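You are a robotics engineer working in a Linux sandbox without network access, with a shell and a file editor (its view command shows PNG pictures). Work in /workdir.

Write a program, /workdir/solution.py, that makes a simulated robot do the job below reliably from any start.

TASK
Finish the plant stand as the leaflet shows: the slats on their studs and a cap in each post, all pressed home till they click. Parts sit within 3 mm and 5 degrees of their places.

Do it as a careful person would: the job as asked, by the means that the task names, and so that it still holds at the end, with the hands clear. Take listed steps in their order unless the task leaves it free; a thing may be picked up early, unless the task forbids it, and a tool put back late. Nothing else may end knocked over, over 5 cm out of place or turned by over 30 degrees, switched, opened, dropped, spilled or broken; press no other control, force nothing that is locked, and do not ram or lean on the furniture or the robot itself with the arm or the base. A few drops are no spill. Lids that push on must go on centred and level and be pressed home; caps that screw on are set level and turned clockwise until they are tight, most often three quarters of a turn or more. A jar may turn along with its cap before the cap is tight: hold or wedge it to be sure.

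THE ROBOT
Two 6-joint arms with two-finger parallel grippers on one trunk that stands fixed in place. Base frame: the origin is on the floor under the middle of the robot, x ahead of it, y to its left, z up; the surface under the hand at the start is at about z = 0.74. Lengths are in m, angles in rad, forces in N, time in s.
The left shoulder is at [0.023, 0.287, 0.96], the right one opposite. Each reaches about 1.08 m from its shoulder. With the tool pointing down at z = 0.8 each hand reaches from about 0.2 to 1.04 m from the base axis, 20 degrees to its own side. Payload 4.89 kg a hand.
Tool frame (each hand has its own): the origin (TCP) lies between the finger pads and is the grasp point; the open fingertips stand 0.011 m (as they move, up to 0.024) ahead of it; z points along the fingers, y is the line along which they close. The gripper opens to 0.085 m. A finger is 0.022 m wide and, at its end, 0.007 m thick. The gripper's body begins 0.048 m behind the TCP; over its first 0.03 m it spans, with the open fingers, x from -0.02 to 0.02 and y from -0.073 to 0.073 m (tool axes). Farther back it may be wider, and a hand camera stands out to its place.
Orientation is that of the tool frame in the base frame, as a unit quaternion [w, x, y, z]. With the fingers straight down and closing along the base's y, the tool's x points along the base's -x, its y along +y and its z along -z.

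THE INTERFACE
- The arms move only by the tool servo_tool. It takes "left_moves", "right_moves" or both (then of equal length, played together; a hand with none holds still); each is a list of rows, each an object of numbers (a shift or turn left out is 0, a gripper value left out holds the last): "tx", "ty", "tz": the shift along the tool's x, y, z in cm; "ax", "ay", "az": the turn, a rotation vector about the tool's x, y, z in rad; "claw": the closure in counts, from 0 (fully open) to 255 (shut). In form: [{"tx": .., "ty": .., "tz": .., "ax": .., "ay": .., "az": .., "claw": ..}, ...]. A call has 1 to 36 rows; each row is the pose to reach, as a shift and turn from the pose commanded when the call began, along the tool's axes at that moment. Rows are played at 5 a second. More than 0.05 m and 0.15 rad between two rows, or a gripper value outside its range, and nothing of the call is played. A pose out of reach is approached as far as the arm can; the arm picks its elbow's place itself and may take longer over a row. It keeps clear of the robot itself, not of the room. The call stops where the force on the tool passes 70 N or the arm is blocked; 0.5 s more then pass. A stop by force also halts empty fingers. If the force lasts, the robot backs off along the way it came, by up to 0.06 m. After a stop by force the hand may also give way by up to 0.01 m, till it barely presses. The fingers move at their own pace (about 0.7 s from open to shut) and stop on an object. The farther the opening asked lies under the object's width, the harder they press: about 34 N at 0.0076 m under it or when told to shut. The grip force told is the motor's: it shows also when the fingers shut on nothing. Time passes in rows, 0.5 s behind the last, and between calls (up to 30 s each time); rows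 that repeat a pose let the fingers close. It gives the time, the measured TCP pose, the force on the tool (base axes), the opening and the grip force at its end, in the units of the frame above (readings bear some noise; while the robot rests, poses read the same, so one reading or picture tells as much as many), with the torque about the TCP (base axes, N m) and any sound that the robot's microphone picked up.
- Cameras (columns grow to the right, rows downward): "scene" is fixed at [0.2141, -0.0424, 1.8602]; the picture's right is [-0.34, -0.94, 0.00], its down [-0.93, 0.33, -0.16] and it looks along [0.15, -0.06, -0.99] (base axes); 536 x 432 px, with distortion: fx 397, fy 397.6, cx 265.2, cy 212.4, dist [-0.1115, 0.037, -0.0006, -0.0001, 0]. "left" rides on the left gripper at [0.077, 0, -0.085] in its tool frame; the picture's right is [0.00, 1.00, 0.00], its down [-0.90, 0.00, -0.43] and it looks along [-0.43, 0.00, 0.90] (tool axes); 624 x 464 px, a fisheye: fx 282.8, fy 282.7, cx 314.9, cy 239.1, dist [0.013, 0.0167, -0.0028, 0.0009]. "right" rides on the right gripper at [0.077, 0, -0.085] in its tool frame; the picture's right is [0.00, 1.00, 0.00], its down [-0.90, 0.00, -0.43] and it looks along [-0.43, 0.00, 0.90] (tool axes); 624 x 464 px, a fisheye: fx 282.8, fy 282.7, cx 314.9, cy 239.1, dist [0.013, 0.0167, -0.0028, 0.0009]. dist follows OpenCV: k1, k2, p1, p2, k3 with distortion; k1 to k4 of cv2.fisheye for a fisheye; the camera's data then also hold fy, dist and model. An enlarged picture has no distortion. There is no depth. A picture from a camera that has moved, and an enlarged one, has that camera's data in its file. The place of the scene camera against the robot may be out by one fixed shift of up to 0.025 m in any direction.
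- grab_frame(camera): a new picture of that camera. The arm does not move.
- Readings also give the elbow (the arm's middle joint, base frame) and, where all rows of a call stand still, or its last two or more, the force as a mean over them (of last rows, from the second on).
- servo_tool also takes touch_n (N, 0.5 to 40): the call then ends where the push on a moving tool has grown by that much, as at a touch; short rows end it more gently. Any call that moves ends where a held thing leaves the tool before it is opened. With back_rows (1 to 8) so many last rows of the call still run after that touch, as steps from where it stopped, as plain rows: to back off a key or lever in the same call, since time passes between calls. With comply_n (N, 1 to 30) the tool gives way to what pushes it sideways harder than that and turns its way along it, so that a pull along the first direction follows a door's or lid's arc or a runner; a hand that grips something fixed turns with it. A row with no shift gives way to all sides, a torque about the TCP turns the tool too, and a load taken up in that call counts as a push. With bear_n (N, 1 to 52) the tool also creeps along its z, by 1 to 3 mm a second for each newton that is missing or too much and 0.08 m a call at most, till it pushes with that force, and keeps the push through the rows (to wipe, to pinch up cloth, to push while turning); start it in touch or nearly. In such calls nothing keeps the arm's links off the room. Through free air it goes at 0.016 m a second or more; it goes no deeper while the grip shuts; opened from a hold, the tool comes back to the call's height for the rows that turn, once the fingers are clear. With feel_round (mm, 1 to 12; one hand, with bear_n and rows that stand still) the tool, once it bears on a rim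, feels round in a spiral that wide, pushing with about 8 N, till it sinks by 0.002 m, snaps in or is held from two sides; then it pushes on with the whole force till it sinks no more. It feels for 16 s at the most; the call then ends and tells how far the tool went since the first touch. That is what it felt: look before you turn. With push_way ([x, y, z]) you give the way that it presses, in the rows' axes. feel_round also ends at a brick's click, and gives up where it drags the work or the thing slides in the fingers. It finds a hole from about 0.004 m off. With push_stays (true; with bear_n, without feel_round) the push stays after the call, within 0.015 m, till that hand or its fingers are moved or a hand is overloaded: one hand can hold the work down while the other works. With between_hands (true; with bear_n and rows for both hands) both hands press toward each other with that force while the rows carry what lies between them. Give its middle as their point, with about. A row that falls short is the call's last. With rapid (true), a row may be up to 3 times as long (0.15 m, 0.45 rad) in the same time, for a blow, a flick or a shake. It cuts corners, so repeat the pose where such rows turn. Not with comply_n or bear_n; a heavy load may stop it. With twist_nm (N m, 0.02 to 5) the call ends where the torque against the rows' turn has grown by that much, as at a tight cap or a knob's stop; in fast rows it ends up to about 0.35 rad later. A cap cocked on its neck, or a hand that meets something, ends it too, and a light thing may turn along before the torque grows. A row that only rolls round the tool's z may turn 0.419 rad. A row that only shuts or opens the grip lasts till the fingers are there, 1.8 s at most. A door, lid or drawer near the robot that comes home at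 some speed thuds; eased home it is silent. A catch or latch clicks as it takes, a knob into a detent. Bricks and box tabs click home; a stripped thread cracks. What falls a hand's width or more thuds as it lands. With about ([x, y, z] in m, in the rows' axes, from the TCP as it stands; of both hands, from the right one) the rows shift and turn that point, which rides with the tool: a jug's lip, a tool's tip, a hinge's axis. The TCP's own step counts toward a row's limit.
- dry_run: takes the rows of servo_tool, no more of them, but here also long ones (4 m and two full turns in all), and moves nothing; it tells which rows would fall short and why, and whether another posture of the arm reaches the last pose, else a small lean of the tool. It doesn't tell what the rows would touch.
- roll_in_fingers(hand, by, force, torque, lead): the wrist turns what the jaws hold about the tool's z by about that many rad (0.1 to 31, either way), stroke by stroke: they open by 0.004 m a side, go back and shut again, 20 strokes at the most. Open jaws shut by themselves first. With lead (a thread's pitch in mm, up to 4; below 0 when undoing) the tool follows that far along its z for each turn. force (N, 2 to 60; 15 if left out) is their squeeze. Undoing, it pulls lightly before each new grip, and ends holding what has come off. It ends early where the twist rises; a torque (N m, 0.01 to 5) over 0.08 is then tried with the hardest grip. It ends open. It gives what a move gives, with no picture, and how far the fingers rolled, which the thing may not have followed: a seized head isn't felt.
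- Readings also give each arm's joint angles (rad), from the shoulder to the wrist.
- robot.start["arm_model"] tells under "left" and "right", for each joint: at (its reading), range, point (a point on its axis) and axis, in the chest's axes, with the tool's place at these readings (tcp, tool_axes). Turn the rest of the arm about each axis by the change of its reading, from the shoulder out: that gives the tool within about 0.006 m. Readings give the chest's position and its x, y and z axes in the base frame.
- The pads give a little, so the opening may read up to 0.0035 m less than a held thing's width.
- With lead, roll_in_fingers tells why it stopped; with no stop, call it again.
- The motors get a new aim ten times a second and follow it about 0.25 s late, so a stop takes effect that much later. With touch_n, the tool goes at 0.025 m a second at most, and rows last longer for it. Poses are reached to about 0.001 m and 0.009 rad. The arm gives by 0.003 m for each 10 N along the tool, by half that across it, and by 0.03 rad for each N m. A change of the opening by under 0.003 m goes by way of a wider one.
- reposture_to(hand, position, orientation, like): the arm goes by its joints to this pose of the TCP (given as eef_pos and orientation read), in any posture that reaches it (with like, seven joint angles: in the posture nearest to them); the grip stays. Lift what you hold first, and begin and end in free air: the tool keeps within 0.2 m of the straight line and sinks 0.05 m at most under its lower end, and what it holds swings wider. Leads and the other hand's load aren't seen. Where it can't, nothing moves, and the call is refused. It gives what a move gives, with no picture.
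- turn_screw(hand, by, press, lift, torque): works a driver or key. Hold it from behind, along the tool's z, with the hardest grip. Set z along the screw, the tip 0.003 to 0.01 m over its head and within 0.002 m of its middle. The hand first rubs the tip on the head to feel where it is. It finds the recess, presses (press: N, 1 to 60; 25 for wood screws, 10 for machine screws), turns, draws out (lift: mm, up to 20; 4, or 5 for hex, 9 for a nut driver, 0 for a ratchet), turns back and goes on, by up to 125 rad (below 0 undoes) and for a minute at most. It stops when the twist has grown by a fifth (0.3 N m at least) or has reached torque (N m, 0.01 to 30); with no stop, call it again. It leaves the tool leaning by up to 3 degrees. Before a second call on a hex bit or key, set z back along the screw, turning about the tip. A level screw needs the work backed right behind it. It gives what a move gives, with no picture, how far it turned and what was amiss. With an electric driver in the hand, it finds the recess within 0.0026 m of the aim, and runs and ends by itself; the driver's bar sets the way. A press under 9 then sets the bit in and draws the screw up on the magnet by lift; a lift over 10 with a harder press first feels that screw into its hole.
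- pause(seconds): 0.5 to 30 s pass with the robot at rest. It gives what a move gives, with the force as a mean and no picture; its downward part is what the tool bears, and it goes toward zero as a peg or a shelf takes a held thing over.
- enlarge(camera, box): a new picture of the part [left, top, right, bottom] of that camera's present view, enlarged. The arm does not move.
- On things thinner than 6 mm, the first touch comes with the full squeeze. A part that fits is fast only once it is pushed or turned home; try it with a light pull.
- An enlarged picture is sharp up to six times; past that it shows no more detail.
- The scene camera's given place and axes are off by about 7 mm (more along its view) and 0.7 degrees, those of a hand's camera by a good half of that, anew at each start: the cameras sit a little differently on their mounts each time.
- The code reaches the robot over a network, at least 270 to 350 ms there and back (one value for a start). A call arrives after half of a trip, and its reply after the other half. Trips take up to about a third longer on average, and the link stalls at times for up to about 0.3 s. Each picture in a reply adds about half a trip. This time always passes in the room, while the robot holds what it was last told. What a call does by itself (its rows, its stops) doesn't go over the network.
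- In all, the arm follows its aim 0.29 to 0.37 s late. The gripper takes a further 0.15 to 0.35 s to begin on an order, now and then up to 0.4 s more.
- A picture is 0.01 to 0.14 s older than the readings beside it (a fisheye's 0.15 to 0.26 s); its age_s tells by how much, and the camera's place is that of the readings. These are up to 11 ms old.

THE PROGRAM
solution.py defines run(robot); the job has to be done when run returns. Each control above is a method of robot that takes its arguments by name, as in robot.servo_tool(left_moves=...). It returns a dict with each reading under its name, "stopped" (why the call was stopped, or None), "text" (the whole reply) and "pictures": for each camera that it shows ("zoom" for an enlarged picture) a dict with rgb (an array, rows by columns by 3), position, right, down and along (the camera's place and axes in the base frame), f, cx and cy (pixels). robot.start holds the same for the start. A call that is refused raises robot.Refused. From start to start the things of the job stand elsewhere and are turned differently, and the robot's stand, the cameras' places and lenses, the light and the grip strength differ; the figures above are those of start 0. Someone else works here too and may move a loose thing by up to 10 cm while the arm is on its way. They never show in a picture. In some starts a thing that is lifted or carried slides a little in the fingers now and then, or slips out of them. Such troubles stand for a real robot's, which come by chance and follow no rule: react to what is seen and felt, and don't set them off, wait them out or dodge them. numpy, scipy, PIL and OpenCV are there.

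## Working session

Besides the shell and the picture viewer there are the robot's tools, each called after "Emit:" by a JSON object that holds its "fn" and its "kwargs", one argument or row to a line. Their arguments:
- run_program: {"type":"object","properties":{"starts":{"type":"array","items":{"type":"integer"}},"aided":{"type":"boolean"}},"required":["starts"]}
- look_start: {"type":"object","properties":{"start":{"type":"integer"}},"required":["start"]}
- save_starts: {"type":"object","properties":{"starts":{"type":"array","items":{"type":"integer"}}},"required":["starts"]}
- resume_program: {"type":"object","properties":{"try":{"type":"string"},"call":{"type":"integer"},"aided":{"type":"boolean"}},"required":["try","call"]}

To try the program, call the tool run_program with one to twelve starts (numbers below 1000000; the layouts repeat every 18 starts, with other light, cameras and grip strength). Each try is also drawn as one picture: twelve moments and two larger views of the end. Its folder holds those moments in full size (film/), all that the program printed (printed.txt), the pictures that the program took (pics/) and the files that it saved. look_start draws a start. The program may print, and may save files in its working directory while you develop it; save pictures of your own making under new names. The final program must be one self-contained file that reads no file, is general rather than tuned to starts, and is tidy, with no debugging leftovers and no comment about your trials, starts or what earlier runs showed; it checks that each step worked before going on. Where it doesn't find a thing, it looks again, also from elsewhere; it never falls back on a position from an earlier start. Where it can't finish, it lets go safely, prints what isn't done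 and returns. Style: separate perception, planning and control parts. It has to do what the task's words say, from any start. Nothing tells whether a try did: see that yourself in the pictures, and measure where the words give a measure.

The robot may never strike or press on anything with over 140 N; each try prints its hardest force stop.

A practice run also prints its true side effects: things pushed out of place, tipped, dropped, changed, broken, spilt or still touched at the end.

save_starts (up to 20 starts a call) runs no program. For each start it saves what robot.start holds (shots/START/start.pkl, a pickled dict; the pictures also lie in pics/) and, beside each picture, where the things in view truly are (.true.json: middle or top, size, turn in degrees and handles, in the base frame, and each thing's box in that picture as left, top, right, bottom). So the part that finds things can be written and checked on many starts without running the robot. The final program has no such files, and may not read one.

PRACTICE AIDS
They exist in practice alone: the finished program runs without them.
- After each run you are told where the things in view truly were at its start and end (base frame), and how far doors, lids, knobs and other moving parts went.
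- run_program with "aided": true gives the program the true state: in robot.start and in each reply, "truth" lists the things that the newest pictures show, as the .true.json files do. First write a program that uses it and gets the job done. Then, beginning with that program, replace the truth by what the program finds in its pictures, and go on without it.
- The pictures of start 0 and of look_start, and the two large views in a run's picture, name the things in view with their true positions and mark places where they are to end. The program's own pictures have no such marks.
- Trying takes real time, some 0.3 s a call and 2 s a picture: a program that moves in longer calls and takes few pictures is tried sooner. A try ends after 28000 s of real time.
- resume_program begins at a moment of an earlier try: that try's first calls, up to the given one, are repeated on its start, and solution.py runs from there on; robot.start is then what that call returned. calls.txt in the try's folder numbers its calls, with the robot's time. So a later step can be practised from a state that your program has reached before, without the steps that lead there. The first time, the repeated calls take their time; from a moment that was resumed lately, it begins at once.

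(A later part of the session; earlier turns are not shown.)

```bash
cd /workdir; cat src/p1.py
```

```text
"""Finish the two-step plant stand: three slats on the low step, three on the high step, then six caps.

The file has five parts: shapes (geometry and the measures of the kit), perception (pictures to poses),
planning (reach, clearance, viewpoints, grasps), control (the two hands) and the job that ties them together.
Lengths are in metres and angles in radians; a pose is a 4 x 4 matrix in the base frame.
"""
import contextlib
import copy
import functools
import itertools
import math
from dataclasses import dataclass

import cv2
import numpy as np
from scipy import ndimage
from scipy.optimize import least_squares, linear_sum_assignment
from scipy.spatial.transform import Rotation

# =====================================================================================================
# Shapes
# =====================================================================================================

X, Y, Z = np.eye(3)
CORNER_SIGNS = np.array(list(itertools.product((-1.0, 1.0), repeat=3)))


def make_pose(rotation=None, position=(0.0, 0.0, 0.0)):
    pose = np.eye(4)
    if rotation is not None:
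        pose[:3, :3] = rotation
    pose[:3, 3] = position
    return pose


def shift(x=0.0, y=0.0, z=0.0):
    return make_pose(position=(x, y, z))


def turn(axis, angle=1.0):
    return make_pose(cv2.Rodrigues(np.asarray(axis, float) * angle)[0])


def inverse(pose):
    return make_pose(pose[:3, :3].T, -pose[:3, :3].T @ pose[:3, 3])


def transform(pose, points):
    return np.asarray(points, float) @ pose[:3, :3].T + pose[:3, 3]


def unit(vectors):
    return vectors / (np.linalg.norm(vectors, axis=-1, keepdims=True) + 1e-12)


def rotation_vector(rotation):
    return Rotation.from_matrix(rotation).as_rotvec()


def nudged(pose, step):
    """The pose shifted by step[:3] and turned by step[3:], both in its own axes."""
    return pose @ shift(*step[:3]) @ turn(step[3:])


def difference(pose, other):
    """The step that `nudged` needs to take `pose` to `other`."""
    relative = inverse(pose) @ other
    return np.concatenate([relative[:3, 3], rotation_vector(relative[:3, :3])])


def distance(pose, other):
    return float(np.linalg.norm(pose[:3, 3] - other[:3, 3]))


def angle_between(a, b):
    return math.acos(max(-1.0, min(1.0, float(a @ b))))


def turn_between(pose, other):
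    return float(np.linalg.norm(difference(pose, other)[3:]))


def straight(start, goal, longest, widest):
    """Evenly spaced poses after `start` up to `goal`, at most so far and so many radians apart."""
    step = difference(start, goal)
    count = max(1, math.ceil(np.linalg.norm(step[:3]) / longest), math.ceil(np.linalg.norm(step[3:]) / widest))
    return [nudged(start, step * (index + 1) / count) for index in range(count)]


class Boxes:
    """A set of oriented boxes, each with a margin of room that it asks for."""

    def __init__(self, centres=(), halves=(), axes=None, margins=0.0):
        self.centres = np.array(centres, float).reshape(-1, 3)
        self.halves = np.array(halves, float).reshape(-1, 3)
        count = len(self.centres)
        self.axes = np.broadcast_to(np.eye(3) if axes is None else axes, (count, 3, 3))
        self.margins = np.broadcast_to(margins, (count,))

    @classmethod
    def spanning(cls, limits, margins=0.0):
        """From rows of (x from, x to, y from, y to, z from, z to)."""
        limits = np.array(limits, float).reshape(-1, 3, 2)
        return cls(limits.mean(2), np.ptp(limits, axis=2) / 2, margins=margins)

    @classmethod
    def joined(cls, sets):
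        sets = [cls(), *sets]
        return cls(*(np.concatenate([getattr(one, field) for one in sets])
                     for field in ("centres", "halves", "axes", "margins")))

    def __len__(self):
        return len(self.centres)

    def __getitem__(self, index):
        return Boxes(self.centres[index], self.halves[index], self.axes[index], self.margins[index])

    def __add__(self, other):
        return Boxes.joined([self, other])

    def at(self, pose):
        return Boxes(transform(pose, self.centres), self.halves, pose[:3, :3] @ self.axes, self.margins)

    def grown(self, amount):
        return Boxes(self.centres, self.halves + amount, self.axes, self.margins)

    def asking(self, margins):
        return Boxes(self.centres, self.halves, self.axes, margins)

    def corners(self):
        return self.centres[:, None] + (CORNER_SIGNS * self.halves[:, None]) @ self.axes.transpose(0, 2, 1)

    def crossed_by(self, origin, points, beyond=1.0):
        """For each point: does the ray from the origin meet a box within `beyond` times the way to the point?"""
        start = np.einsum("bi,bij->bj", origin - self.centres, self.axes)[:, None]
        way = (points - origin) @ self.axes
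        way = np.where(np.abs(way) < 1e-12, 1e-12, way)
        first, second = (-self.halves[:, None] - start) / way, (self.halves[:, None] - start) / way
        enter, leave = np.minimum(first, second).max(2), np.maximum(first, second).min(2)
        return ((enter < leave) & (leave > 0) & (enter < beyond)).any(0)

    def gap_to(self, other, enough=0.03):
        """The least room between the two sets beyond their margins (separating axes), up to `enough`."""
        offset = other.centres[None] - self.centres[:, None]
        margin = self.margins[:, None] + other.margins[None]
        local = np.abs(np.einsum("abi,bij->abj", offset, other.axes)) - other.halves
        rough = np.linalg.norm(np.maximum(local, 0), axis=2) - np.linalg.norm(self.halves, axis=1)[:, None]
        i, j = np.nonzero(rough - margin < enough)
        if not len(i):
            return enough
        mine, theirs = self.axes[i].transpose(0, 2, 1), other.axes[j].transpose(0, 2, 1)
        skew = np.cross(mine[:, :, None], theirs[:, None]).reshape(-1, 9, 3)
        normals = np.concatenate([mine, theirs, unit(skew + 1e-7)], axis=1)
        extent = (np.abs(normals @ self.axes[i]) @ self.halves[i][:, :, None]
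                  + np.abs(normals @ other.axes[j]) @ other.halves[j][:, :, None])
        gaps = (np.abs(normals @ offset[i, j][:, :, None]) - extent)[:, :, 0].max(1) - margin[i, j]
        return min(enough, float(gaps.min()))


# ----- The kit. The stand's origin is the middle of its foot; x runs along the slats, +y toward the low step.

BENCH_HEIGHT = 0.74
BOARD_THICKNESS = 0.01
HALF_SPAN = 0.095
POST_HALF, OPENING_HALF, BAR_HALF = 0.0125, 0.0105, 0.01
LOW_RAIL_TOP, HIGH_RAIL_TOP, CROSSBAR_TOP = 0.065, 0.125, 0.04
STUD_HEIGHT = 0.012
STUD_PLACES = (0.0375, 0.1325, 0.085)
RING_RADIUS = 0.0065
POST_TOPS = np.array([(side * HALF_SPAN, y, top) for y, top in ((0.17, 0.087), (0.0, 0.147), (-0.17, 0.147))
                      for side in (1, -1)])


def _bars(xs, ys, top, along):
    half = [BAR_HALF] * 3
    half[along] = HALF_SPAN - POST_HALF if along == 0 else 0.085 - POST_HALF
    centres = [(x, y, top - BAR_HALF) for x in xs for y in ys]
    return Boxes(centres, [half] * len(centres))


POSTS = Boxes(POST_TOPS * (1, 1, 0.5), [(POST_HALF, POST_HALF, top / 2) for top in POST_TOPS[:, 2]])
LOW_RAILS = _bars((-HALF_SPAN, HALF_SPAN), (0.085,), LOW_RAIL_TOP, along=1)
HIGH_RAILS = _bars((-HALF_SPAN, HALF_SPAN), (-0.085,), HIGH_RAIL_TOP, along=1)
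CROSSBARS = _bars((0.0,), (-0.17, 0.0, 0.17), CROSSBAR_TOP, along=0)
STAND = Boxes.joined([POSTS, LOW_RAILS, HIGH_RAILS, CROSSBARS])
STUDS = Boxes.spanning([(x - 0.003, x + 0.003, way * y - 0.003, way * y + 0.003, top, top + STUD_HEIGHT)
                        for way, top in ((1, LOW_RAIL_TOP), (-1, HIGH_RAIL_TOP))
                        for y in STUD_PLACES for x in (-HALF_SPAN, HALF_SPAN)])


@dataclass(frozen=True, eq=False)
class Kind:
    """A kind of part. Its origin is where it is gripped; z points up when it is mounted."""
    name: str
    colour: str
    tint: str
    shape: Boxes
    rounding: tuple      # radius of each box's edges
    symmetry: int        # alike after 1/symmetry of a turn about z
    engagement: float    # how far it travels from first entering to home
    let_go_at: float     # how far short of home the fingers leave it, to stay clear of its neighbours

    @property
    def top(self):
        return self.shape.halves[0, 2]

    def alike(self, pose):
        return [pose @ turn(Z, 2 * math.pi * k / self.symmetry) for k in range(self.symmetry)]


SLAT = Kind("slat", "wood", "ruddy", Boxes([(0, 0, 0)], [(0.108, 0.015, 0.0075)]), (0.0005,), 2, STUD_HEIGHT, 0.007)
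CAP_LAYERS = ((0.0125, -0.0045, 0.0045), (0.0103, -0.0145, -0.003), (0.0088, -0.0175, -0.0125))
CAP_SHAPE = Boxes.spanning([(-half, half, -half, half, low, high) for half, low, high in CAP_LAYERS])
CAP = Kind("cap", "black", "dull", CAP_SHAPE, (0.0022, 0.0003, 0.0003), 4, 0.013, 0.0)
CAP_LYING = math.radians(77)


@dataclass(eq=False)
class Part:
    kind: Kind
    pose: np.ndarray
    agreement: float = 0.0     # how well the latest pictures bore the pose out
    failures: int = 0

    def boxes(self):
        return self.kind.shape.at(self.pose)


@dataclass(eq=False)
class Seat:
    """Where a part belongs, in the stand's axes."""
    name: str
    kind: Kind
    place: np.ndarray
    post: int = -1
    filled: bool = False
    pressed: bool = False
    clicked: bool = False
    attempts: int = 0


def leaflet_seats():
    """The twelve seats in the leaflet's order."""
    seats = [Seat(f"{level} slat {number + 1}", SLAT, shift(0, way * y, top + SLAT.top))
             for level, way, top in (("low", 1, LOW_RAIL_TOP), ("high", -1, HIGH_RAIL_TOP))
             for number, y in enumerate(STUD_PLACES)]
    return seats + [Seat(f"cap {post + 1}", CAP, shift(*top) @ shift(z=CAP.top), post)
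                    for post, top in enumerate(POST_TOPS)]


def resting(kind, rotation, x, y, support):
    """The pose of a part that rests with this rotation on a level support."""
    return shift(x, y, support - kind.shape.at(rotation).corners()[..., 2].min()) @ rotation


# ----- The work place, in the axes of the parts board's top.

BOARD = Boxes.spanning([(-0.165, 0.165, -0.41, 0.41, -BOARD_THICKNESS, 0)])
BENCH = Boxes.spanning([(-1, 1, -1.5, 1.5, -0.5, -BOARD_THICKNESS)])
WALL = Boxes.spanning([(0.42, 1, -1.5, 1.5, -0.1, 1.5)])
CLUTTER = ((-0.25, 0.055), (0.2, 0.28))     # from which x on other things on the bench may be how tall

# ----- The leaflet on its rest, from the middle of the foot's front edge; and the robot's trunk, in the base frame.

LEAFLET_FOOT = Boxes.spanning([(0, 0.19, -0.21, 0.21, 0, 0.006)])
LEAFLET_SHEET = Boxes.spanning([(0, 0.08, -0.21, 0.21, 0, 0.3)]).at(shift(x=0.02) @ turn(Y, math.radians(29)))
LEAFLET = (LEAFLET_FOOT + LEAFLET_SHEET).asking(0.007)
TRUNK = Boxes.spanning([(-0.2, 0.16, -0.58, 0.58, 0.5, 0.8), (-0.11, -0.045, -0.03, 0.03, 0.8, 2)], margins=0.004)


@dataclass
class Surroundings:
    """What can hide a thing from a camera, and what has the thing's colour and so spoils it even from behind."""
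    screens: Boxes = Boxes()
    alike: Boxes = Boxes()

    def blocking(self, eye):
        """All of it as screens: what is alike is shrunk toward the eye, where it covers the same rays."""
        alike = self.alike
        return self.screens + Boxes(eye + 0.1 * (alike.centres - eye), 0.1 * alike.halves, alike.axes)


class Scene:
    """What is known of the stand, its seats and the loose parts."""

    def __init__(self, stand):
        self.stand = self.board = stand
        self.leaflet = LEAFLET.grown((0, 0.15, 0.02)).at(stand @ shift(0.155, 0, -BOARD_THICKNESS))
        self.bench_limits = np.array([[-1.0, 1.0], [-1.5, 1.5]])
        self.clear_stretch = np.array([-1, 1]) * (BOARD.halves[0, 1] + 0.1)
        self.seats, self.parts = leaflet_seats(), []

    def inside_bench(self, points):
        """How far inside the bench's edges the points are."""
        local = transform(inverse(self.board), points)[..., :2]
        return np.minimum(local - self.bench_limits[:, 0], self.bench_limits[:, 1] - local).min(-1)

    def off_bench(self):
        """Thin slabs, level with the bench, through which one looks past it at the floor."""
        (near, far), (right, left) = self.bench_limits
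        spans = ((-2, near, -2, 2), (far, 2, -2, 2), (-2, 2, -2, right), (-2, 2, left, 2))
        return Boxes.spanning([(*span, -BOARD_THICKNESS - 0.001, -BOARD_THICKNESS) for span in spans]).at(self.board)

    def surroundings(self, kind, without=None):
        alike = [part.boxes() for part in self.loose_parts(kind) if part is not without]
        alike += [self.seated(seat) for seat in self.seats if seat.kind is kind and seat.filled]
        if kind is CAP:
            alike.append(self.off_bench())
        return Surroundings(self.assembly() + self.loose(without), Boxes.joined(alike).grown(0.0015))

    def supports(self):
        return self.board[2, 3], self.board[2, 3] - BOARD_THICKNESS

    def loose_parts(self, kind):
        return [part for part in self.parts if part.kind is kind]

    def empty_seats(self, kind):
        return [seat for seat in self.seats if seat.kind is kind and not seat.filled]

    def missing(self, kind):
        """How many parts of this kind are not known for certain."""
        return len(self.empty_seats(kind)) - sum(part.agreement > 0 for part in self.loose_parts(kind))

    def open_posts(self):
        return [seat.post for seat in self.empty_seats(CAP)]

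    def seated(self, seat):
        return seat.kind.shape.at(self.stand @ seat.place)

    def mounted(self):
        return Boxes.joined([self.seated(seat) for seat in self.seats if seat.filled])

    def assembly(self):
        return (STAND.at(self.stand) + self.mounted()).asking(0.0005)

    def loose(self, without=None):
        return Boxes.joined([part.boxes() for part in self.parts if part is not without]).asking(0.002)

    def add(self, part):
        """Take in a loose part. The bench is taken to be clear of other things as far out as parts have lain."""
        self.parts.append(part)
        if part.agreement > 0:
            along = transform(inverse(self.board), part.boxes().corners())[..., 1].ravel()
            places = [*self.clear_stretch, *along - 0.006, *along + 0.006]
            self.clear_stretch = np.array([min(places), max(places)])

    def obstacles(self, without=None):
        """All that a hand must miss."""
        ends = zip((self.bench_limits[1, 0], self.clear_stretch[1]), (self.clear_stretch[0], self.bench_limits[1, 1]))
        clutter = Boxes.spanning([(x, 1, *end, -0.1, top) for end in ends for x, top in CLUTTER if end[0] < end[1]])
        room = (BOARD.grown((0.003, 0.003, 0)) + BENCH).asking(0.001) + WALL + clutter
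        return Boxes.joined([room.at(self.board), self.leaflet, TRUNK, self.assembly(), STUDS.at(self.stand),
                             self.loose(without)])


# ----- The hand, in the tool's axes.

FULL_OPENING = 0.085
PAD_HALF_WIDTH = 0.011
CAMERA_MOUNT = make_pose(np.array([Y, unit(np.array([-0.903, 0, -0.43])), unit(np.array([-0.43, 0, 0.903]))]).T,
                         (0.077, 0, -0.085))
HAND_BODY = Boxes.spanning([(-0.02, 0.02, -0.045, 0.045, -0.1, -0.048),
                            (-0.014, 0.014, -0.072, 0.072, -0.096, -0.064),
                            (-0.04, 0.04, -0.04, 0.04, -0.2, -0.095),
                            (-0.056, -0.028, -0.02, 0.02, -0.122, -0.08)], margins=0.005)
CAMERA_BODY = Boxes.spanning([(0.066, 0.104, -0.018, 0.018, -0.115, -0.077),
                              (0.035, 0.07, -0.008, 0.008, -0.128, -0.098)], margins=0.006)


def fingertip(opening):
    """How far the fingertips stand ahead of the TCP."""
    return math.sqrt(0.0572 ** 2 - (opening / 2 - 0.005) ** 2) - 0.0327


@functools.lru_cache(maxsize=64)
def fingers(opening):
    """Pad, back, joint and outer link of both fingers."""
    inner, tip = opening / 2, fingertip(opening)
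    finger = Boxes.spanning([(-PAD_HALF_WIDTH, PAD_HALF_WIDTH, inner, inner + 0.007, tip - 0.038, tip),
                             (-0.008, 0.008, inner + 0.007, inner + 0.0145, tip - 0.04, tip - 0.0065),
                             (-0.0195, 0.0195, inner - 0.002, inner + 0.03, -0.05, tip - 0.037)], margins=(0, 0, 0.002))
    knuckle, joint = np.array([0, 0.064, -0.07]), np.array([0, inner + 0.029, tip - 0.046])
    along = unit(joint - knuckle)
    finger += Boxes([(knuckle + joint) / 2], [(0.014, 0.008, np.linalg.norm(joint - knuckle) / 2 + 0.007)],
                    np.array([X, np.cross(along, X), along]).T, margins=0.002)
    return finger + finger.at(turn(Z, math.pi))


def hand_shape(*openings):
    return Boxes.joined([HAND_BODY, CAMERA_BODY, *map(fingers, openings)])


def blind_spots(opening, leeway=0.0015):
    """What of the hand stands in its own camera's picture."""
    return fingers(opening).grown(leeway) + Boxes.spanning([(-0.02, 0.02, -0.085, 0.085, -0.1, -0.052)])
```

```bash
cd /workdir; cat src/p3.py src/p4.py
```

```text
# =====================================================================================================
# Planning
# =====================================================================================================

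FINGERS_DOWN = turn(Y, math.pi)
SIGHT_LINE = unit(np.array([-0.24, 0.0, 1.0]))
APPROACH = 0.05
LIFT = 0.03
ENTRY_GAP = 0.004
RELEASE = 0.0044
CRUISING_HEIGHTS = (0, 0.86, 0.9, 0.95, 1.0, 1.07)
TIPPING = math.radians(42)
STEEPEST_LEAN = 1.3
RUN_UP = 0.008
SHOVE_LENGTHS = (0.03, 0.06, 0.1, 0.16, 0.24)


def backed(pose, by):
    return pose @ shift(z=-by)


def lean(pose):
    return angle_between(pose[:3, 2], -Z)


def approach_to(pose):
    """The pose from which the tool goes straight ahead to this one."""
    return backed(pose, APPROACH / max(math.cos(lean(pose)), 0.5))


def fingertips_at(point, attitude):
    """The tool pose at which the lowest spot of the shut fingertips is at the point."""
    lowest = np.clip(-attitude[2, :2] / 0.1, -1, 1) * (PAD_HALF_WIDTH, 0.007)
    return shift(*point) @ attitude @ shift(-lowest[0], -lowest[1], -fingertip(0))


@functools.cache
def attitudes():
    """Tool orientations to choose from: every yaw, upright or leaning to any side."""
    leans = [np.eye(4)] + [turn((math.cos(way), math.sin(way), 0), amount)
                           for amount in (0.22, 0.45, 0.7) for way in np.radians(np.arange(0, 360, 45))]
    return [leaning @ turn(Z, yaw) @ FINGERS_DOWN for leaning in leans for yaw in np.radians(np.arange(0, 360, 30))]


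# ----- The arm


def rods(*links):
    """Boxes around links, each given as (start, end, radius)."""
    starts, ends, radii = (np.array(field) for field in zip(*links))
    along = unit(ends - starts)
    side = unit(np.cross(along, Z + 0.001 * X))
    halves = np.stack([np.linalg.norm(ends - starts, axis=1) / 2, 0.9 * radii, 0.9 * radii], 1)
    return Boxes((starts + ends) / 2, halves, np.stack([along, side, np.cross(along, side)], 2), margins=0.005)


@dataclass
class Posture:
    roll: float       # the last joint's angle
    strain: float     # 0 at ease, 1 at the limit for plans; what lies beyond is kept for corrections
    joints: tuple     # shoulder, elbow, first wrist joint, wrist centre
    axes: tuple       # toward the upper arm's side, along the middle wrist joint, along the tool

    def links(self):
        """Base, shoulder, upper arm, elbow, forearm and the three links of the wrist."""
        (shoulder, elbow, bend, wrist), (side, middle, tool) = self.joints, self.axes
        return rods((shoulder - 0.16 * Z, shoulder + 0.07 * Z, 0.068), (shoulder, shoulder + 0.2 * side, 0.06),
                    (shoulder + 0.138 * side, elbow + 0.138 * side, 0.05),
                    (elbow - 0.05 * side, elbow + 0.2 * side, 0.06), (elbow, bend, 0.042),
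                    (bend - 0.05 * side, bend + 0.134 * side, 0.04), (wrist - 0.16 * middle, wrist, 0.04),
                    (wrist - 0.06 * tool, wrist + 0.1 * tool, 0.04))


class Arm:
    """An arm's kinematics in its elbow-up posture, with the lengths taken from the robot's own model."""

    def __init__(self, model, chest):
        points, axes = transform(chest, model["point"]), np.array(model["axis"]) @ chest[:3, :3].T
        wrist = points[5] + axes[5] * ((points[6] - points[5]) @ axes[5])
        self.shoulder, self.offset = points[0], (wrist - points[0]) @ axes[1]
        self.upper, self.fore, self.drop = (np.linalg.norm(np.cross(end - start, axes[1])) for start, end in
                                            ((points[1], points[3]), (points[3], points[4]), (points[4], wrist)))
        self.tool = np.linalg.norm(transform(chest, model["tcp"]) - wrist)
        self.parking = self.pose_at(np.array([0.5, math.copysign(0.48, self.shoulder[1]), 1.2]), -Z, 0.0)

    def _wrist(self, position, axis):
        """The wrist centre, the normal of the arm's plane and the axis of the middle wrist joint."""
        wrist = position - self.tool * axis
        x, y, _ = wrist - self.shoulder
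        heading = math.atan2(y, x) - math.asin(self.offset / max(math.hypot(x, y), abs(self.offset)))
        cos, sin = math.cos(heading), math.sin(heading)
        middle = np.array([-axis[2] * cos, -axis[2] * sin, axis[0] * cos + axis[1] * sin])
        return wrist, np.array([-sin, cos, 0.0]), middle / math.sqrt(middle @ middle)

    def pose_at(self, position, axis, roll):
        middle = self._wrist(position, axis)[2]
        return make_pose(np.array([-middle, np.cross(middle, axis), axis]).T, position) @ turn(Z, roll)

    def roll(self, pose):
        middle = self._wrist(pose[:3, 3], pose[:3, 2])[2]
        return math.atan2(middle @ pose[:3, 1], -middle @ pose[:3, 0])

    def posture(self, pose):
        """How the arm stands with the tool at this pose; None where it cannot."""
        wrist, normal, middle = self._wrist(pose[:3, 3], pose[:3, 2])
        ahead, roll = np.array([normal[1], -normal[0], 0.0]), self.roll(pose)
        bend = wrist - self.drop * middle - self.offset * normal
        out, up = (bend - self.shoulder) @ ahead, bend[2] - self.shoulder[2]
        fold = math.acos(max(-1, min(1, (out ** 2 + up ** 2 - self.upper ** 2 - self.fore ** 2)
                                     / (2 * self.upper * self.fore))))
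        if not 0.2 < fold < 2.75 or abs(roll) > 3.0 or out < 0.03:
            return None
        rise = math.atan2(up, out) + math.atan2(self.fore * math.sin(fold), self.upper + self.fore * math.cos(fold))
        elbow = self.shoulder + self.upper * (math.cos(rise) * ahead + math.sin(rise) * Z)
        strain = max(0.0, (0.95 - fold) / 0.5, (fold - 2.2) / 0.4, (abs(roll) - 2.0) / 0.85, (0.2 - out) / 0.12)
        return Posture(roll, strain, (self.shoulder, elbow, bend, wrist),
                       (math.copysign(1, self.offset) * normal, middle, pose[:3, 2]))

    def crossing(self, pose):
        """A cost for reaching over toward the other arm."""
        return max(0.0, 0.2 - pose[1, 3] / self.shoulder[1] * 0.6)

    def shape(self, pose):
        posture = self.posture(pose)
        return hand_shape(FULL_OPENING).at(pose) + (posture.links() if posture else Boxes())


# ----- Grasps


@dataclass(eq=False)
class Grasp:
    tool: np.ndarray     # the tool's pose in the part's axes
    width: float
    off_centre: float
    cost: float


@functools.cache
def grasps_of(kind):
    """Every way to hold the part between two opposite faces, cheaper the more of the pads bears on them."""
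    if kind is SLAT:
        holds, slides = [(1, SLAT.shape), (2, SLAT.shape)], (0, 0.03, -0.03, 0.06, -0.06, 0.08, -0.08, 0.1, -0.1)
    else:
        end_to_end = Boxes.spanning([(-0.01, 0.01, -0.01, 0.01, -CAP.top - CAP.engagement, CAP.top)])
        holds, slides = [(0, CAP.shape[:1]), (1, CAP.shape[:1]), (2, end_to_end)], np.arange(-1, 2) * 0.006
    pad = np.mgrid[-0.0105:0.011:0.001, 0:1, -0.0195:0:0.001].reshape(3, -1).T
    grasps = []
    for (index, held), way, angle in itertools.product(holds, (1, -1), np.radians(np.arange(0, 360, 6))):
        closing, first, width = way * np.eye(3)[index], np.eye(3)[index - 2], 2 * held.halves[0, index]
        attitude = make_pose(np.array([first, closing, np.cross(first, closing)]).T, held.centres[0]) @ turn(Y, angle)
        if kind is SLAT and abs(attitude[0, 2]) > 0.6:
            continue
        for slide, depth in itertools.product(slides, np.array([4.5, 3, 1.5, 0, -2, -3.5, -5, -7, -9]) / 1000):
            tips = (shift(x=slide) @ attitude if kind is SLAT else attitude @ shift(x=slide)) @ shift(z=depth)
            square_millimetres = (np.abs(transform(tips, pad) - held.centres) <= held.halves).all(1).sum()
            if square_millimetres >= 40:
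                cost = max(0.0, 1 - square_millimetres / 195) + 15 * (abs(slide) + 0.0045 - depth)
                grasps.append(Grasp(backed(tips, fingertip(width)), width, abs(slide), cost))
    return grasps


@dataclass(eq=False)
class Transfer:
    """One hand's way to take a part to a goal, which is its seat or else a free place on the board."""
    side: str
    part: Part
    grasp: Grasp
    opening: float
    way_out: np.ndarray     # the shift that takes the part clear of where it lay
    goal: np.ndarray
    seat: Seat | None
    cost: float


@dataclass(eq=False)
class Shove:
    """One hand's way to slide a hemmed-in part into the open, with the tool going from `start` by `travel`."""
    side: str
    start: np.ndarray
    travel: np.ndarray
    from_behind: bool     # or else the fingertips bear on its top and draw it along
    cost: float


def shoving_spots(part, way):
    """Where the shut fingertips can set about sliding a part along `way`, as (point, whether it is behind the part)."""
    corners, middle = part.boxes().corners().reshape(-1, 3), part.boxes().centres.mean(0)
    if np.abs(part.pose[2, :3]).max() > 0.99:
        for along in (0, 0.035, -0.035, 0.07, -0.07) if part.kind is SLAT else (0,):
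            yield (*(middle + along * part.pose[:3, 0])[:2], corners[:, 2].max()), False
    if part.kind is CAP or abs(way @ part.pose[:3, 1]) < 0.1:
        behind = middle + way * (((corners - middle) @ way).min() - PAD_HALF_WIDTH - RUN_UP)
        yield (*behind[:2], corners[:, 2].min() + 0.004), True


def entry_and_overhead(kind, goal, grip, stand):
    """The tool poses just before the part enters its seat, and from where the camera sees both apart."""
    entry = shift(z=kind.engagement + ENTRY_GAP) @ goal
    short = stand[2, 3] + POST_TOPS[:, 2].max() + 0.015 - kind.shape.at(entry).corners()[..., 2].min()
    return entry @ grip, backed(entry @ grip, max(0.045, short / math.cos(lean(entry @ grip))))


class Planner:
    """Plans for one arm among given obstacles."""

    def __init__(self, side, arm, scene, obstacles):
        self.side, self.arm, self.scene, self.obstacles = side, arm, scene, obstacles
        self._openings = {}

    def gap(self, pose, gear, strain=math.inf):
        """The least room around the arm and the `gear` on its tool; -1 where the arm cannot go."""
        posture = self.arm.posture(pose)
        if posture is None or posture.strain > strain:
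            return -1.0
        hand, links = gear.at(pose), posture.links()
        gap = (hand + links[3:]).gap_to(self.obstacles)
        own = min(hand.gap_to(links[:5], enough=0.001), links[5:].gap_to(links[:3], enough=0.001))
        return gap if own > (0 if strain <= 1 else -0.004) else min(gap, own)

    def allows(self, poses, gear, room=0.0):
        return all(self.gap(pose, gear, strain=1) >= room for pose in poses)

    # ----- Routes

    def _leg(self, start, goal):
        """Poses along a straight line on which the last joint turns evenly, so that it stays within its range."""
        rolls = [self.arm.roll(start), self.arm.roll(goal)]
        sweep = abs(rolls[1] - rolls[0]) + angle_between(start[:3, 2], goal[:3, 2])
        count = max(1, math.ceil(distance(start, goal) / 0.03), math.ceil(sweep / 0.12))
        blends = [(share, start + share * (goal - start)) for share in np.arange(1, count) / count]
        return [self.arm.pose_at(blend[:3, 3], unit(blend[:3, 2]), np.interp(share, (0, 1), rolls))
                for share, blend in blends] + [goal, goal]

    def _raised(self, pose, height, inward):
        toward_shoulder = unit((self.arm.shoulder - pose[:3, 3]) * (1, 1, 0))
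        return shift(*max(0.0, height - pose[2, 3]) * (Z + inward * toward_shoulder)) @ pose

    def _overhang(self, path):
        """How far, at worst, the tool comes nearer to the bench's edge than suits a load at its height."""
        places = np.array([pose[:3, 3] for pose in path])
        return (0.5 * (places[:, 2] - self.scene.board[2, 3]) - self.scene.inside_bench(places)).max()

    def route(self, start, goal, gear, laden=False, room=0.014):
        """Poses from start to goal that keep `room` free, or near the ends as much as these have; None if none."""
        ends = [(end, self.gap(end, gear)) for end in (start, goal)]
        if ends[1][1] < -0.01:
            return None

        def clear(pose):
            needed = min([room] + [gap - 0.001 + 0.1 * distance(pose, end) for end, gap in ends])
            return self.gap(pose, gear) >= needed

        hub = self.arm.pose_at(np.array([0.5, self.arm.shoulder[1] / 3, 1.05]), -Z,
                               (self.arm.roll(start) + self.arm.roll(goal)) / 2)

        def paths():
            for through, inward, height in itertools.product(([], [hub]), (0, 0.4, -0.4, 1), CRUISING_HEIGHTS):
                first, last = (self._raised(end, height, inward) for end in (start, goal))
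                corners = [start, first, *through, last, goal]
                yield [pose for before, after in itertools.pairwise(corners) if not np.allclose(before, after)
                       for pose in self._leg(before, after)] or [goal]

        least = max(0.0, self._overhang([start, goal])) + 0.005
        ordered = sorted(paths(), key=lambda path: max(least, self._overhang(path))) if laden else paths()
        return next((path for path in ordered if all(map(clear, path[::4])) and all(map(clear, path))), None)

    # ----- Places to look and to press from

    def viewpoints(self, target, reach, gear, now, earlier=(), vary_roll=False):
        """A few (cost, tool pose) that show the target from about `reach` away and unlike the earlier views."""
        options = []
        for attitude, stretch in itertools.product(attitudes(), (1.0, 1.3, 1.7)):
            sight = attitude[:3, :3] @ SIGHT_LINE
            pose = shift(*target - stretch * reach * sight - (attitude @ CAMERA_MOUNT)[:3, 3]) @ attitude
            posture = self.arm.posture(pose)
            if posture is None or posture.strain > 1 or pose[2, 3] > 1.2:
                continue
            cost = (abs(angle_between(sight, -Z) - 0.35) + 0.4 * lean(pose) + 2 * (stretch - 1)
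                    + 0.3 * posture.strain + 0.08 * abs(posture.roll - self.arm.roll(now)) + self.arm.crossing(pose))
            for view in earlier:
                cost += 2 * math.exp(-(angle_between(sight, unit(target - view.origin)) / 0.4) ** 2)
                cost += vary_roll * math.exp(-angle_between(pose[:3, 1], view.pose[:3, 0]) ** 2)
            options.append((cost, pose))
        around = target + 0.018 * np.array([Z, X, Y, -X, -Y])
        screens, floor = self.scene.assembly(), self.scene.off_bench()
        screens = screens[[screens[index:index + 1].gap_to(Boxes([target], [(0.02,) * 3])) > 0
                           for index in range(len(screens))]]
        free = (option for option in sorted(options, key=lambda option: option[0])
                if self.allows([option[1]], gear, room=0.025))

        def spoilt(eye):
            return (3 * screens.crossed_by(eye, around) + 1.5 * floor.crossed_by(eye, around, beyond=9)).mean()

        return [(cost + spoilt((pose @ CAMERA_MOUNT)[:3, 3]), pose) for cost, pose in itertools.islice(free, 40)]

    def pressing(self, point, now):
< truncated lines 300-339 >
....scene.stand) if seated else [shift(z=LIFT) @ tool]
        gear = hand_shape(width, width + (RELEASE if seated else 3 * RELEASE))
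        free = all(self.gap(pose, gear, strain) >= 0 for pose in (tool, backed(tool, LIFT), *above))
        return above[-1] if free else None

    def _way_out(self, part, grasp, opening, above):
        """The gripped part's first shift (up, aslant or back) with a route on to `above`; None if there is none."""
        tool, laden = part.pose @ grasp.tool, hand_shape(grasp.width) + part.kind.shape.at(inverse(grasp.tool))
        if not self.route(self.arm.parking, approach_to(tool), hand_shape(opening)):
            return None
        room = min(0.0, self.gap(tool, laden)) - 0.001
        ways_out = [shift(*LIFT * Z + aside * tool[:3, 1] * (1, 1, 0)) for aside in (0, 0.02, -0.02)]
        return next((way_out for way_out in ways_out + [approach_to(tool) @ inverse(tool)]
                     if all(self.gap(pose, laden) >= room for pose in straight(tool, way_out @ tool, 0.01, 1))
                     and self.route(way_out @ tool, above, laden)), None)

    def grip_cost(self, part):
        """The cost of the easiest grasp that the hand gets to."""
        options = sorted(((grasp.cost + lean(part.pose @ grasp.tool), grasp) for grasp in grasps_of(part.kind)
                          if lean(part.pose @ grasp.tool) < STEEPEST_LEAN), key=lambda option: option[0])
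        return next((cost for cost, grasp in options if self._opening(part, grasp)), math.inf)

    def transfer(self, part, goals, seat=None):
        """The cheapest way to take the part to one of the goals, which differ only in yaw; None if there is none."""
        grasps = grasps_of(part.kind)
        tools = np.array([grasp.tool for grasp in grasps])
        taking, giving = (np.arccos(np.clip(-(pose @ tools)[:, 2, 2], -1, 1)) for pose in (part.pose, goals[0]))
        costs = np.array([grasp.cost for grasp in grasps]) + 0.5 * (taking + giving) + taking ** 2 + giving ** 2
        if seat:
            costs += 2 * giving + 1.5 * np.maximum(0, -(goals[0] @ tools)[:, 2, 0])
            costs += [1.5 * (inverse(grasp.tool)[0, 3] > 0.015) for grasp in grasps]
            costs[[grasp.off_centre > 0.04 for grasp in grasps]] = math.inf
        costs[np.maximum(taking, giving) > (0.65 if seat else STEEPEST_LEAN)] = math.inf
        best = None
        for index in np.argsort(costs):
            if costs[index] >= (best.cost if best else math.inf):
                break
            grasp = grasps[index]
            before = self.arm.posture(part.pose @ grasp.tool)
            for goal in goals if before and before.strain <= 1 else ():
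                after = self.arm.posture(goal @ grasp.tool)
                if after is None or after.strain > 1:
                    continue
                cost = (costs[index] + 0.2 * (before.strain + after.strain) + 0.05 * abs(after.roll - before.roll)
                        + self.arm.crossing(part.pose) + self.arm.crossing(goal))
                opening = None if best and cost >= best.cost else self._opening(part, grasp)
                above = self.way_in(part.kind, goal, grasp.tool, grasp.width, bool(seat)) if opening else None
                if above is not None:
                    cost += 2500 * (grasp.width + 0.022 - opening) ** 2
                    way_out = None if best and cost >= best.cost else self._way_out(part, grasp, opening, above)
                    if way_out is not None:
                        best = Transfer(self.side, part, grasp, opening, way_out, goal, seat, cost)
        return best


def ways_to_lay(kind):
    """As (tilt when it is let go, tilt in which it settles, stops that it may still need on the way to its seat)."""
    level = np.eye(4)
    if kind is SLAT:
        return [(level, level, 0)] + [(turn(X, way * TIPPING), level, 0) for way in (1, -1)]
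    rests = [(level, 0), *((tilt, 1) for tilt in CAP.alike(turn(Y, CAP_LYING))), (turn(Y, math.pi), 2)]
    return [(tilt, tilt, stops) for tilt, stops in rests]


def free_places(scene, part, tilt, near):
    """Lists of poses, one list a place, in which the part can rest on the board with room around it."""
    others = scene.loose(without=part) + Boxes.spanning([(-0.11, 0.11, -0.185, 0.185, 0, 0.15)]).at(scene.stand)
    places = []
    for x, y in itertools.product(np.arange(-0.14, 0.11, 0.04), np.arange(-0.36, 0.37, 0.04)):
        poses = [resting(part.kind, turn(Z, k * math.pi / 2) @ tilt, x, y, 0) for k in range(4)]
        poses = [scene.board @ pose for pose in poses
                 if (np.abs(part.kind.shape.at(pose).corners()[..., :2]) < BOARD.halves[0, :2] - 0.004).all()]
        rooms = [part.kind.shape.at(pose).gap_to(others, enough=0.06) for pose in poses]
        if max(rooms, default=0) > 0.015:
            roomy = [pose for pose, room in zip(poses, rooms) if room > max(rooms) - 0.005]
            places.append((distance(roomy[0], near) - 8 * max(rooms), roomy))
    chosen = []
    for _, poses in sorted(places, key=lambda place: place[0]):
        if all(distance(poses[0], other[0]) > 0.1 for other in chosen):
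            chosen.append(poses)
    return chosen


def parts_for(scene, seat):
    """The loose parts that fit the seat, first the one that leaves the shortest ways for all the rest."""
    parts, seats = scene.loose_parts(seat.kind), scene.empty_seats(seat.kind)
    ways = np.array([[distance(part.pose, scene.stand @ other.place) for other in seats] for part in parts])
    ways = ways.reshape(len(parts), len(seats))
    meant = [parts[row] for row, column in zip(*linear_sum_assignment(ways ** 2)) if seats[column] is seat]
    return sorted(parts, key=lambda part: (part.agreement == 0, part.failures, part not in meant,
                                           distance(part.pose, scene.stand @ seat.place)))


def plan_transfer(planners, part, seat, stops=3):
    """Straight to the seat if one grasp serves both ends; else to the first of at most so many stops on the board."""
    def cheapest(goals, seated=None):
        plans = (planner.transfer(part, goals, seated) for planner in planners)
        return min(filter(None, plans), key=lambda plan: plan.cost, default=None)

    scene = planners[0].scene
    home = scene.stand @ seat.place
    plan = cheapest(part.kind.alike(home), seat)
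    if plan:
        return plan
    for tilt, settled, further in ways_to_lay(part.kind):
        for goals in free_places(scene, part, tilt, home) if further < stops else ():
            plans = filter(None, (cheapest([goal]) for goal in goals))
            for plan in sorted(plans, key=lambda plan: plan.cost):
                lying = make_pose(plan.goal[:3, :3]) @ inverse(tilt) @ settled
                lying = resting(part.kind, lying, *plan.goal[:2, 3], scene.board[2, 3])
                if plan_transfer(planners, Part(part.kind, lying), seat, further):
                    return plan
    return None


def plan_shove(planners, part):
    """The shove after which the part is easiest to grip; None if none helps."""
    scene, now = planners[0].scene, part.boxes().at(shift(z=0.003))
    obstacles, level = scene.obstacles(without=part), part.pose[:3, 0] if part.kind is SLAT else scene.board[:3, 0]
    room, options = min(0.0, now.gap_to(obstacles)) - 0.001, []
    for angle in np.radians(np.arange(0, 360, 45)):
        way = turn(Z, angle)[:3, :3] @ unit(level * (1, 1, 0) + 1e-6 * X)
        for length in SHOVE_LENGTHS:
            sweep = Boxes.joined(now.at(shift(*way * done)) for done in np.arange(length, 0, -0.01))
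            if sweep.gap_to(obstacles) < room or scene.inside_bench(sweep.centres[0]) < 0.04:
                break
            shoves = list(filter(None, (planner.shove(part, way, length) for planner in planners)))
            if not shoves:
                break
            then = min(planner.grip_cost(Part(part.kind, shift(*way * length) @ part.pose)) for planner in planners)
            options += [(then + shove.cost + 5 * length, shove) for shove in shoves if then < math.inf]
    return min(options, key=lambda option: option[0], default=(0, None))[1]


# =====================================================================================================
# Control
# =====================================================================================================

LONGEST_ROW, WIDEST_ROW = 0.047, 0.14
TOUCH, BEARING = 5.0, 4.0


class Setback(Exception):
    """A step has not worked."""


class Link:
    """The calls to the robot, with its latest readings and all that it has heard."""

    def __init__(self, robot):
        self.robot, self.readings, self.sounds = robot, dict(robot.start), []

    def call(self, name, **arguments):
        try:
            reply = getattr(self.robot, name)(**arguments)
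        except self.robot.Refused as refusal:
            raise Setback(f"the robot refused a call ({refusal})") from refusal
        self.readings.update(reply)
        self.sounds += [line for line in reply["text"].splitlines() if line.startswith("heard")]
        return reply

    def count(self, word):
        return sum(sound.count(word) for sound in self.sounds)


@dataclass
class Load:
    part: Part
    grip: np.ndarray     # the tool's pose in the part's axes
    width: float

    def boxes(self):
        return self.part.kind.shape.at(inverse(self.grip))


class Hand:
    """One arm with its gripper and camera."""

    def __init__(self, link, side):
        self.link, self.side = link, side
        start = link.robot.start
        self.arm = Arm(start["arm_model"][side], make_pose(np.array(start["chest axes"]).T, start["chest position"]))
        self.cast, self.mount_error, self.bias = colour_cast(start["pictures"][side]), np.zeros(6), np.zeros(3)
        self.load = None
        self.first_view = self._view(start["pictures"][side])

    @property
    def pose(self):
        """The tool's pose, brought into line with the place that its camera reports."""
        w, *vector = self.link.readings[f"{self.side}_orientation"]
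        return make_pose(Rotation.from_quat([*vector, w]).as_matrix(),
                         self.link.readings[f"{self.side}_eef_pos"] + self.bias)

    @property
    def opening(self):
        return self.link.readings[f"{self.side}_width"]

    def holds(self):
        return self.load is not None and -0.005 < self.opening - self.load.width < 0.003

    def gear(self, opening=None):
        """The boxes that ride on the tool, also while the fingers go to a new opening."""
        shape = hand_shape(self.opening, self.opening if opening is None else opening)
        return shape + self.load.boxes() if self.load else shape

    # ----- Moves

    def _play(self, poses, opening=None, **options):
        """Play one row for each pose; gives the reason if the call was stopped."""
        now, rows = self.pose, []
        for pose in poses:
            values = difference(now, pose) * (100, 100, 100, 1, 1, 1)
            rows.append(dict(zip(("tx", "ty", "tz", "ax", "ay", "az"), values.tolist())))
            if opening is not None:
                rows[-1]["claw"] = round(255 * (1 - opening / FULL_OPENING))
        stopped = self.link.call("servo_tool", **{f"{self.side}_moves": rows}, **options)["stopped"]
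        if self.load and not self.holds():
            raise Setback(f"the {self.load.part.kind.name} has left the fingers")
        return stopped

    def follow(self, path, opening=None):
        """Go through the poses, one a row, in calls that each start from the measured pose."""
        while path:
            stretch, path = path[:18], path[18:]
            rows = [row for before, after in itertools.pairwise([self.pose, *stretch, stretch[-1]])
                    for row in straight(before, after, LONGEST_ROW, WIDEST_ROW)]
            stopped = self._play(rows, opening)
            if stopped:
                raise Setback(f"the {self.side} arm was {stopped}")
            if distance(self.pose, stretch[-1]) > 0.03 or turn_between(self.pose, stretch[-1]) > 0.1:
                raise Setback(f"the {self.side} arm fell short of its way")

    def move(self, goal, step=0.015, opening=None):
        self.follow(straight(self.pose, goal, step, 0.08), opening)

    def settle(self, goal, tolerance):
        """Correct the tool's pose until it reads the goal."""
        for _ in range(4):
            if distance(self.pose, goal) < tolerance and turn_between(self.pose, goal) < 10 * tolerance:
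                return
            self.move(goal)
        if distance(self.pose, goal) > 0.003:
            raise Setback(f"the {self.side} arm does not get to its pose")

    def feel(self, goal, force=TOUCH, step=0.003):
        """Go slowly toward the goal until the tool pushes with this force; gives the way that is left."""
        way = goal[:3, 3] - self.pose[:3, 3]
        step = max(step, np.linalg.norm(way) / 34)
        self._play(straight(self.pose, goal, step, 0.02) + [goal], touch_n=force)
        return float((goal[:3, 3] - self.pose[:3, 3]) @ unit(way))

    def drag(self, travel):
        """Bear down on what is under the fingertips and draw it along."""
        start = self.pose
        path = [start] * 2 + straight(start, shift(*travel) @ start, 0.004, 1)
        for first in range(0, len(path), 30):
            self._play(path[first:first + 30], bear_n=BEARING, push_way=(-Z @ start[:3, :3]).tolist())

    def set_opening(self, opening):
        for _ in range(2):
            self._play([self.pose] * 2, opening)
            if opening == 0 or abs(self.opening - opening) < 0.002:
                return

    def let_go(self, spare):
        width, self.load = self.opening, None
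        self.set_opening(min(FULL_OPENING, width + spare))

    # ----- Pictures

    def _view(self, picture):
        blind = blind_spots(self.opening) + (self.load.boxes().grown(0.0015) if self.load else Boxes())
        return View(picture, self.mount_error, self.cast, blind.at(self.pose))

    def picture(self, around=None):
        """A new view: the whole picture, or an enlargement that takes in these points."""
        if around is None:
            picture = self.link.call("grab_frame", camera=self.side)["pictures"][self.side]
        else:
            lens, size = self.first_view, np.array(self.first_view.rgb.shape[1::-1])
            pixels = lens.project(transform(lens.pose @ inverse(self.pose @ CAMERA_MOUNT), around))
            pixels = np.clip(pixels[pixels[:, 0] > -999], 0, size)
            half = np.clip(np.ptp(pixels, axis=0).max() / 2 + 8, 45, 200)
            middle = np.clip((pixels.min(0) + pixels.max(0)) / 2, half, size - half)
            box = [int(value) for value in (*middle - half, *middle + half)]
            picture = self.link.call("enlarge", camera=self.side, box=box)["pictures"]["zoom"]
        self.bias = self.bias + 0.5 * (View(picture).reported @ inverse(CAMERA_MOUNT) - self.pose)[:3, 3]
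        return self._view(picture)
```

```bash
cd /workdir; ls runs | tail -30; cat runs/019_start6/printed.txt | head -80; echo ------; cat runs/019_start11/printed.txt | head -80; cat dev/x_stress.py
```

```text
011_start7
011_start9
012_start16
012_start17
012_start5
012_start6
013_start1
013_start11
013_start16
013_start17
014_start38
014_start44
014_start45
014_start51
015_start54
015_start57
015_start58
015_start61
015_start64
016_start54
016_start66
016_start67
016_start68
017_start1
017_start11
017_start6
018_start2
019_start11
019_start20
019_start6
#152 low slat 3: the slat has left the fingers
#211 low slat 3: the slat has left the fingers
#352 high slat 3: the slat has left the fingers
#370 high slat 3: there is no way to take that slat
#375 high slat 3: there is no way to take that slat
#380 high slat 3: there is no way to take that slat
#385 high slat 3: there is no way to take that slat
#390 high slat 3: there is no way to take that slat
#395 high slat 3: there is no way to take that slat
#400 high slat 3: there is no way to take that slat
#405 high slat 3: there is no way to take that slat
#410 high slat 3: there is no way to take that slat
#415 high slat 3: there is no way to take that slat
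#420 high slat 3: there is no way to take that slat
#480 cap 2: the cap has left the fingers
#507 cap 2: there is no way to take that cap
#557 cap 3: there is no way to take that cap
#574 cap 3: the cap has left the fingers
#658 cap 5: there is no way to take that cap
#662 cap 5: there is no way to take that cap
#776 cap 6: there is no way to take that cap
#780 cap 6: there is no way to take that cap
#784 cap 6: there is no way to take that cap
#788 cap 6: there is no way to take that cap
#792 cap 6: there is no way to take that cap
#796 cap 6: there is no way to take that cap
#800 cap 6: there is no way to take that cap
#804 cap 6: there is no way to take that cap
#808 cap 6: there is no way to take that cap
#812 cap 6: there is no way to take that cap
#816 cap 6: there is no way to take that cap
#820 cap 6: there is no way to take that cap
#822 Not mounted: high slat 3, cap 6
calls 822
------
#106 low slat 1: the fingers met something on their way to the slat
#119 low slat 1: the slat has left the fingers
#282 high slat 3: the slat has left the fingers
#305 high slat 3: there is no way to take that slat
#309 high slat 3: there is no way to take that slat
#314 high slat 3: there is no way to take that slat
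#319 high slat 3: there is no way to take that slat
#323 high slat 3: there is no way to take that slat
#328 high slat 3: there is no way to take that slat
#333 high slat 3: there is no way to take that slat
#337 high slat 3: there is no way to take that slat
#342 high slat 3: there is no way to take that slat
#347 high slat 3: there is no way to take that slat
#351 high slat 3: there is no way to take that slat
#370 cap 1: the cap has left the fingers
#593 cap 6: the cap has left the fingers
#632 Not mounted: high slat 3
calls 632


# ----- dev only: provoke the rare cases
_gb, _aim = Job.get_bearings, Job.aim
_S = {}
def _push(self, part, way, length):
    self.inspect(part)
    plans = list(filter(None, (self.planner(h, without=part).shove(part, way, length(part)) for h in self.hands.values())))
    _say('@@ TEST push', part.kind.name, part.pose[:3, 3] * 1000, way, length(part), len(plans))
    if plans:
        try:
            self.shove(part, min(plans, key=lambda p: p.cost))
        except Setback as e:
            _say('@@ setback', e); self.recover()
    return bool(plans)
def _get_bearings(self):
    _gb(self)
    sc = self.scene; rng = _S['rng'] = np.random.default_rng(int(self.link.robot.start['pictures']['scene']['rgb'].sum()))
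    _S['drop'] = {'low slat %d' % rng.integers(1, 4), 'high slat %d' % rng.integers(1, 4), *('cap %d' % k for k in rng.choice(6, 2, replace=False) + 1)}
    loc = lambda p: transform(inverse(sc.stand), p.pose[:3, 3])
    if not _PUSH: return
    slat = min(sc.loose_parts(SLAT), key=lambda p: abs(loc(p)[1]))
    _push(self, slat, -np.sign(loc(slat)[1]) * sc.stand[:3, 1], lambda p: abs(loc(p)[1]) - 0.1825 - 0.015 - 0.001)
    for cap in sorted((p for p in sc.loose_parts(CAP) if abs(loc(p)[1]) < 0.19), key=lambda p: -loc(p)[0]):
        if _push(self, cap, sc.stand[:3, 0], lambda p: -0.108 - loc(p)[0]): break
Job.get_bearings = _get_bearings
def _aim2(self, hand, seat, goal):
    if seat.name in _S['drop']:
        _S['drop'].discard(seat.name); rng = _S['rng']
        over = entry_and_overhead(seat.kind, goal, hand.load.grip, self.scene.stand)[1]
        off = np.array([*rng.uniform(-.03, .03, 2), rng.uniform(0, .02)])
        self.travel(hand, shift(*off) @ over)
        _say('@@ TEST drop', seat.name, off * 1000)
        hand._play([hand.pose] * 2, 0.06)
    return _aim(self, hand, seat, goal)
Job.aim = _aim2
_PUSH = True
```

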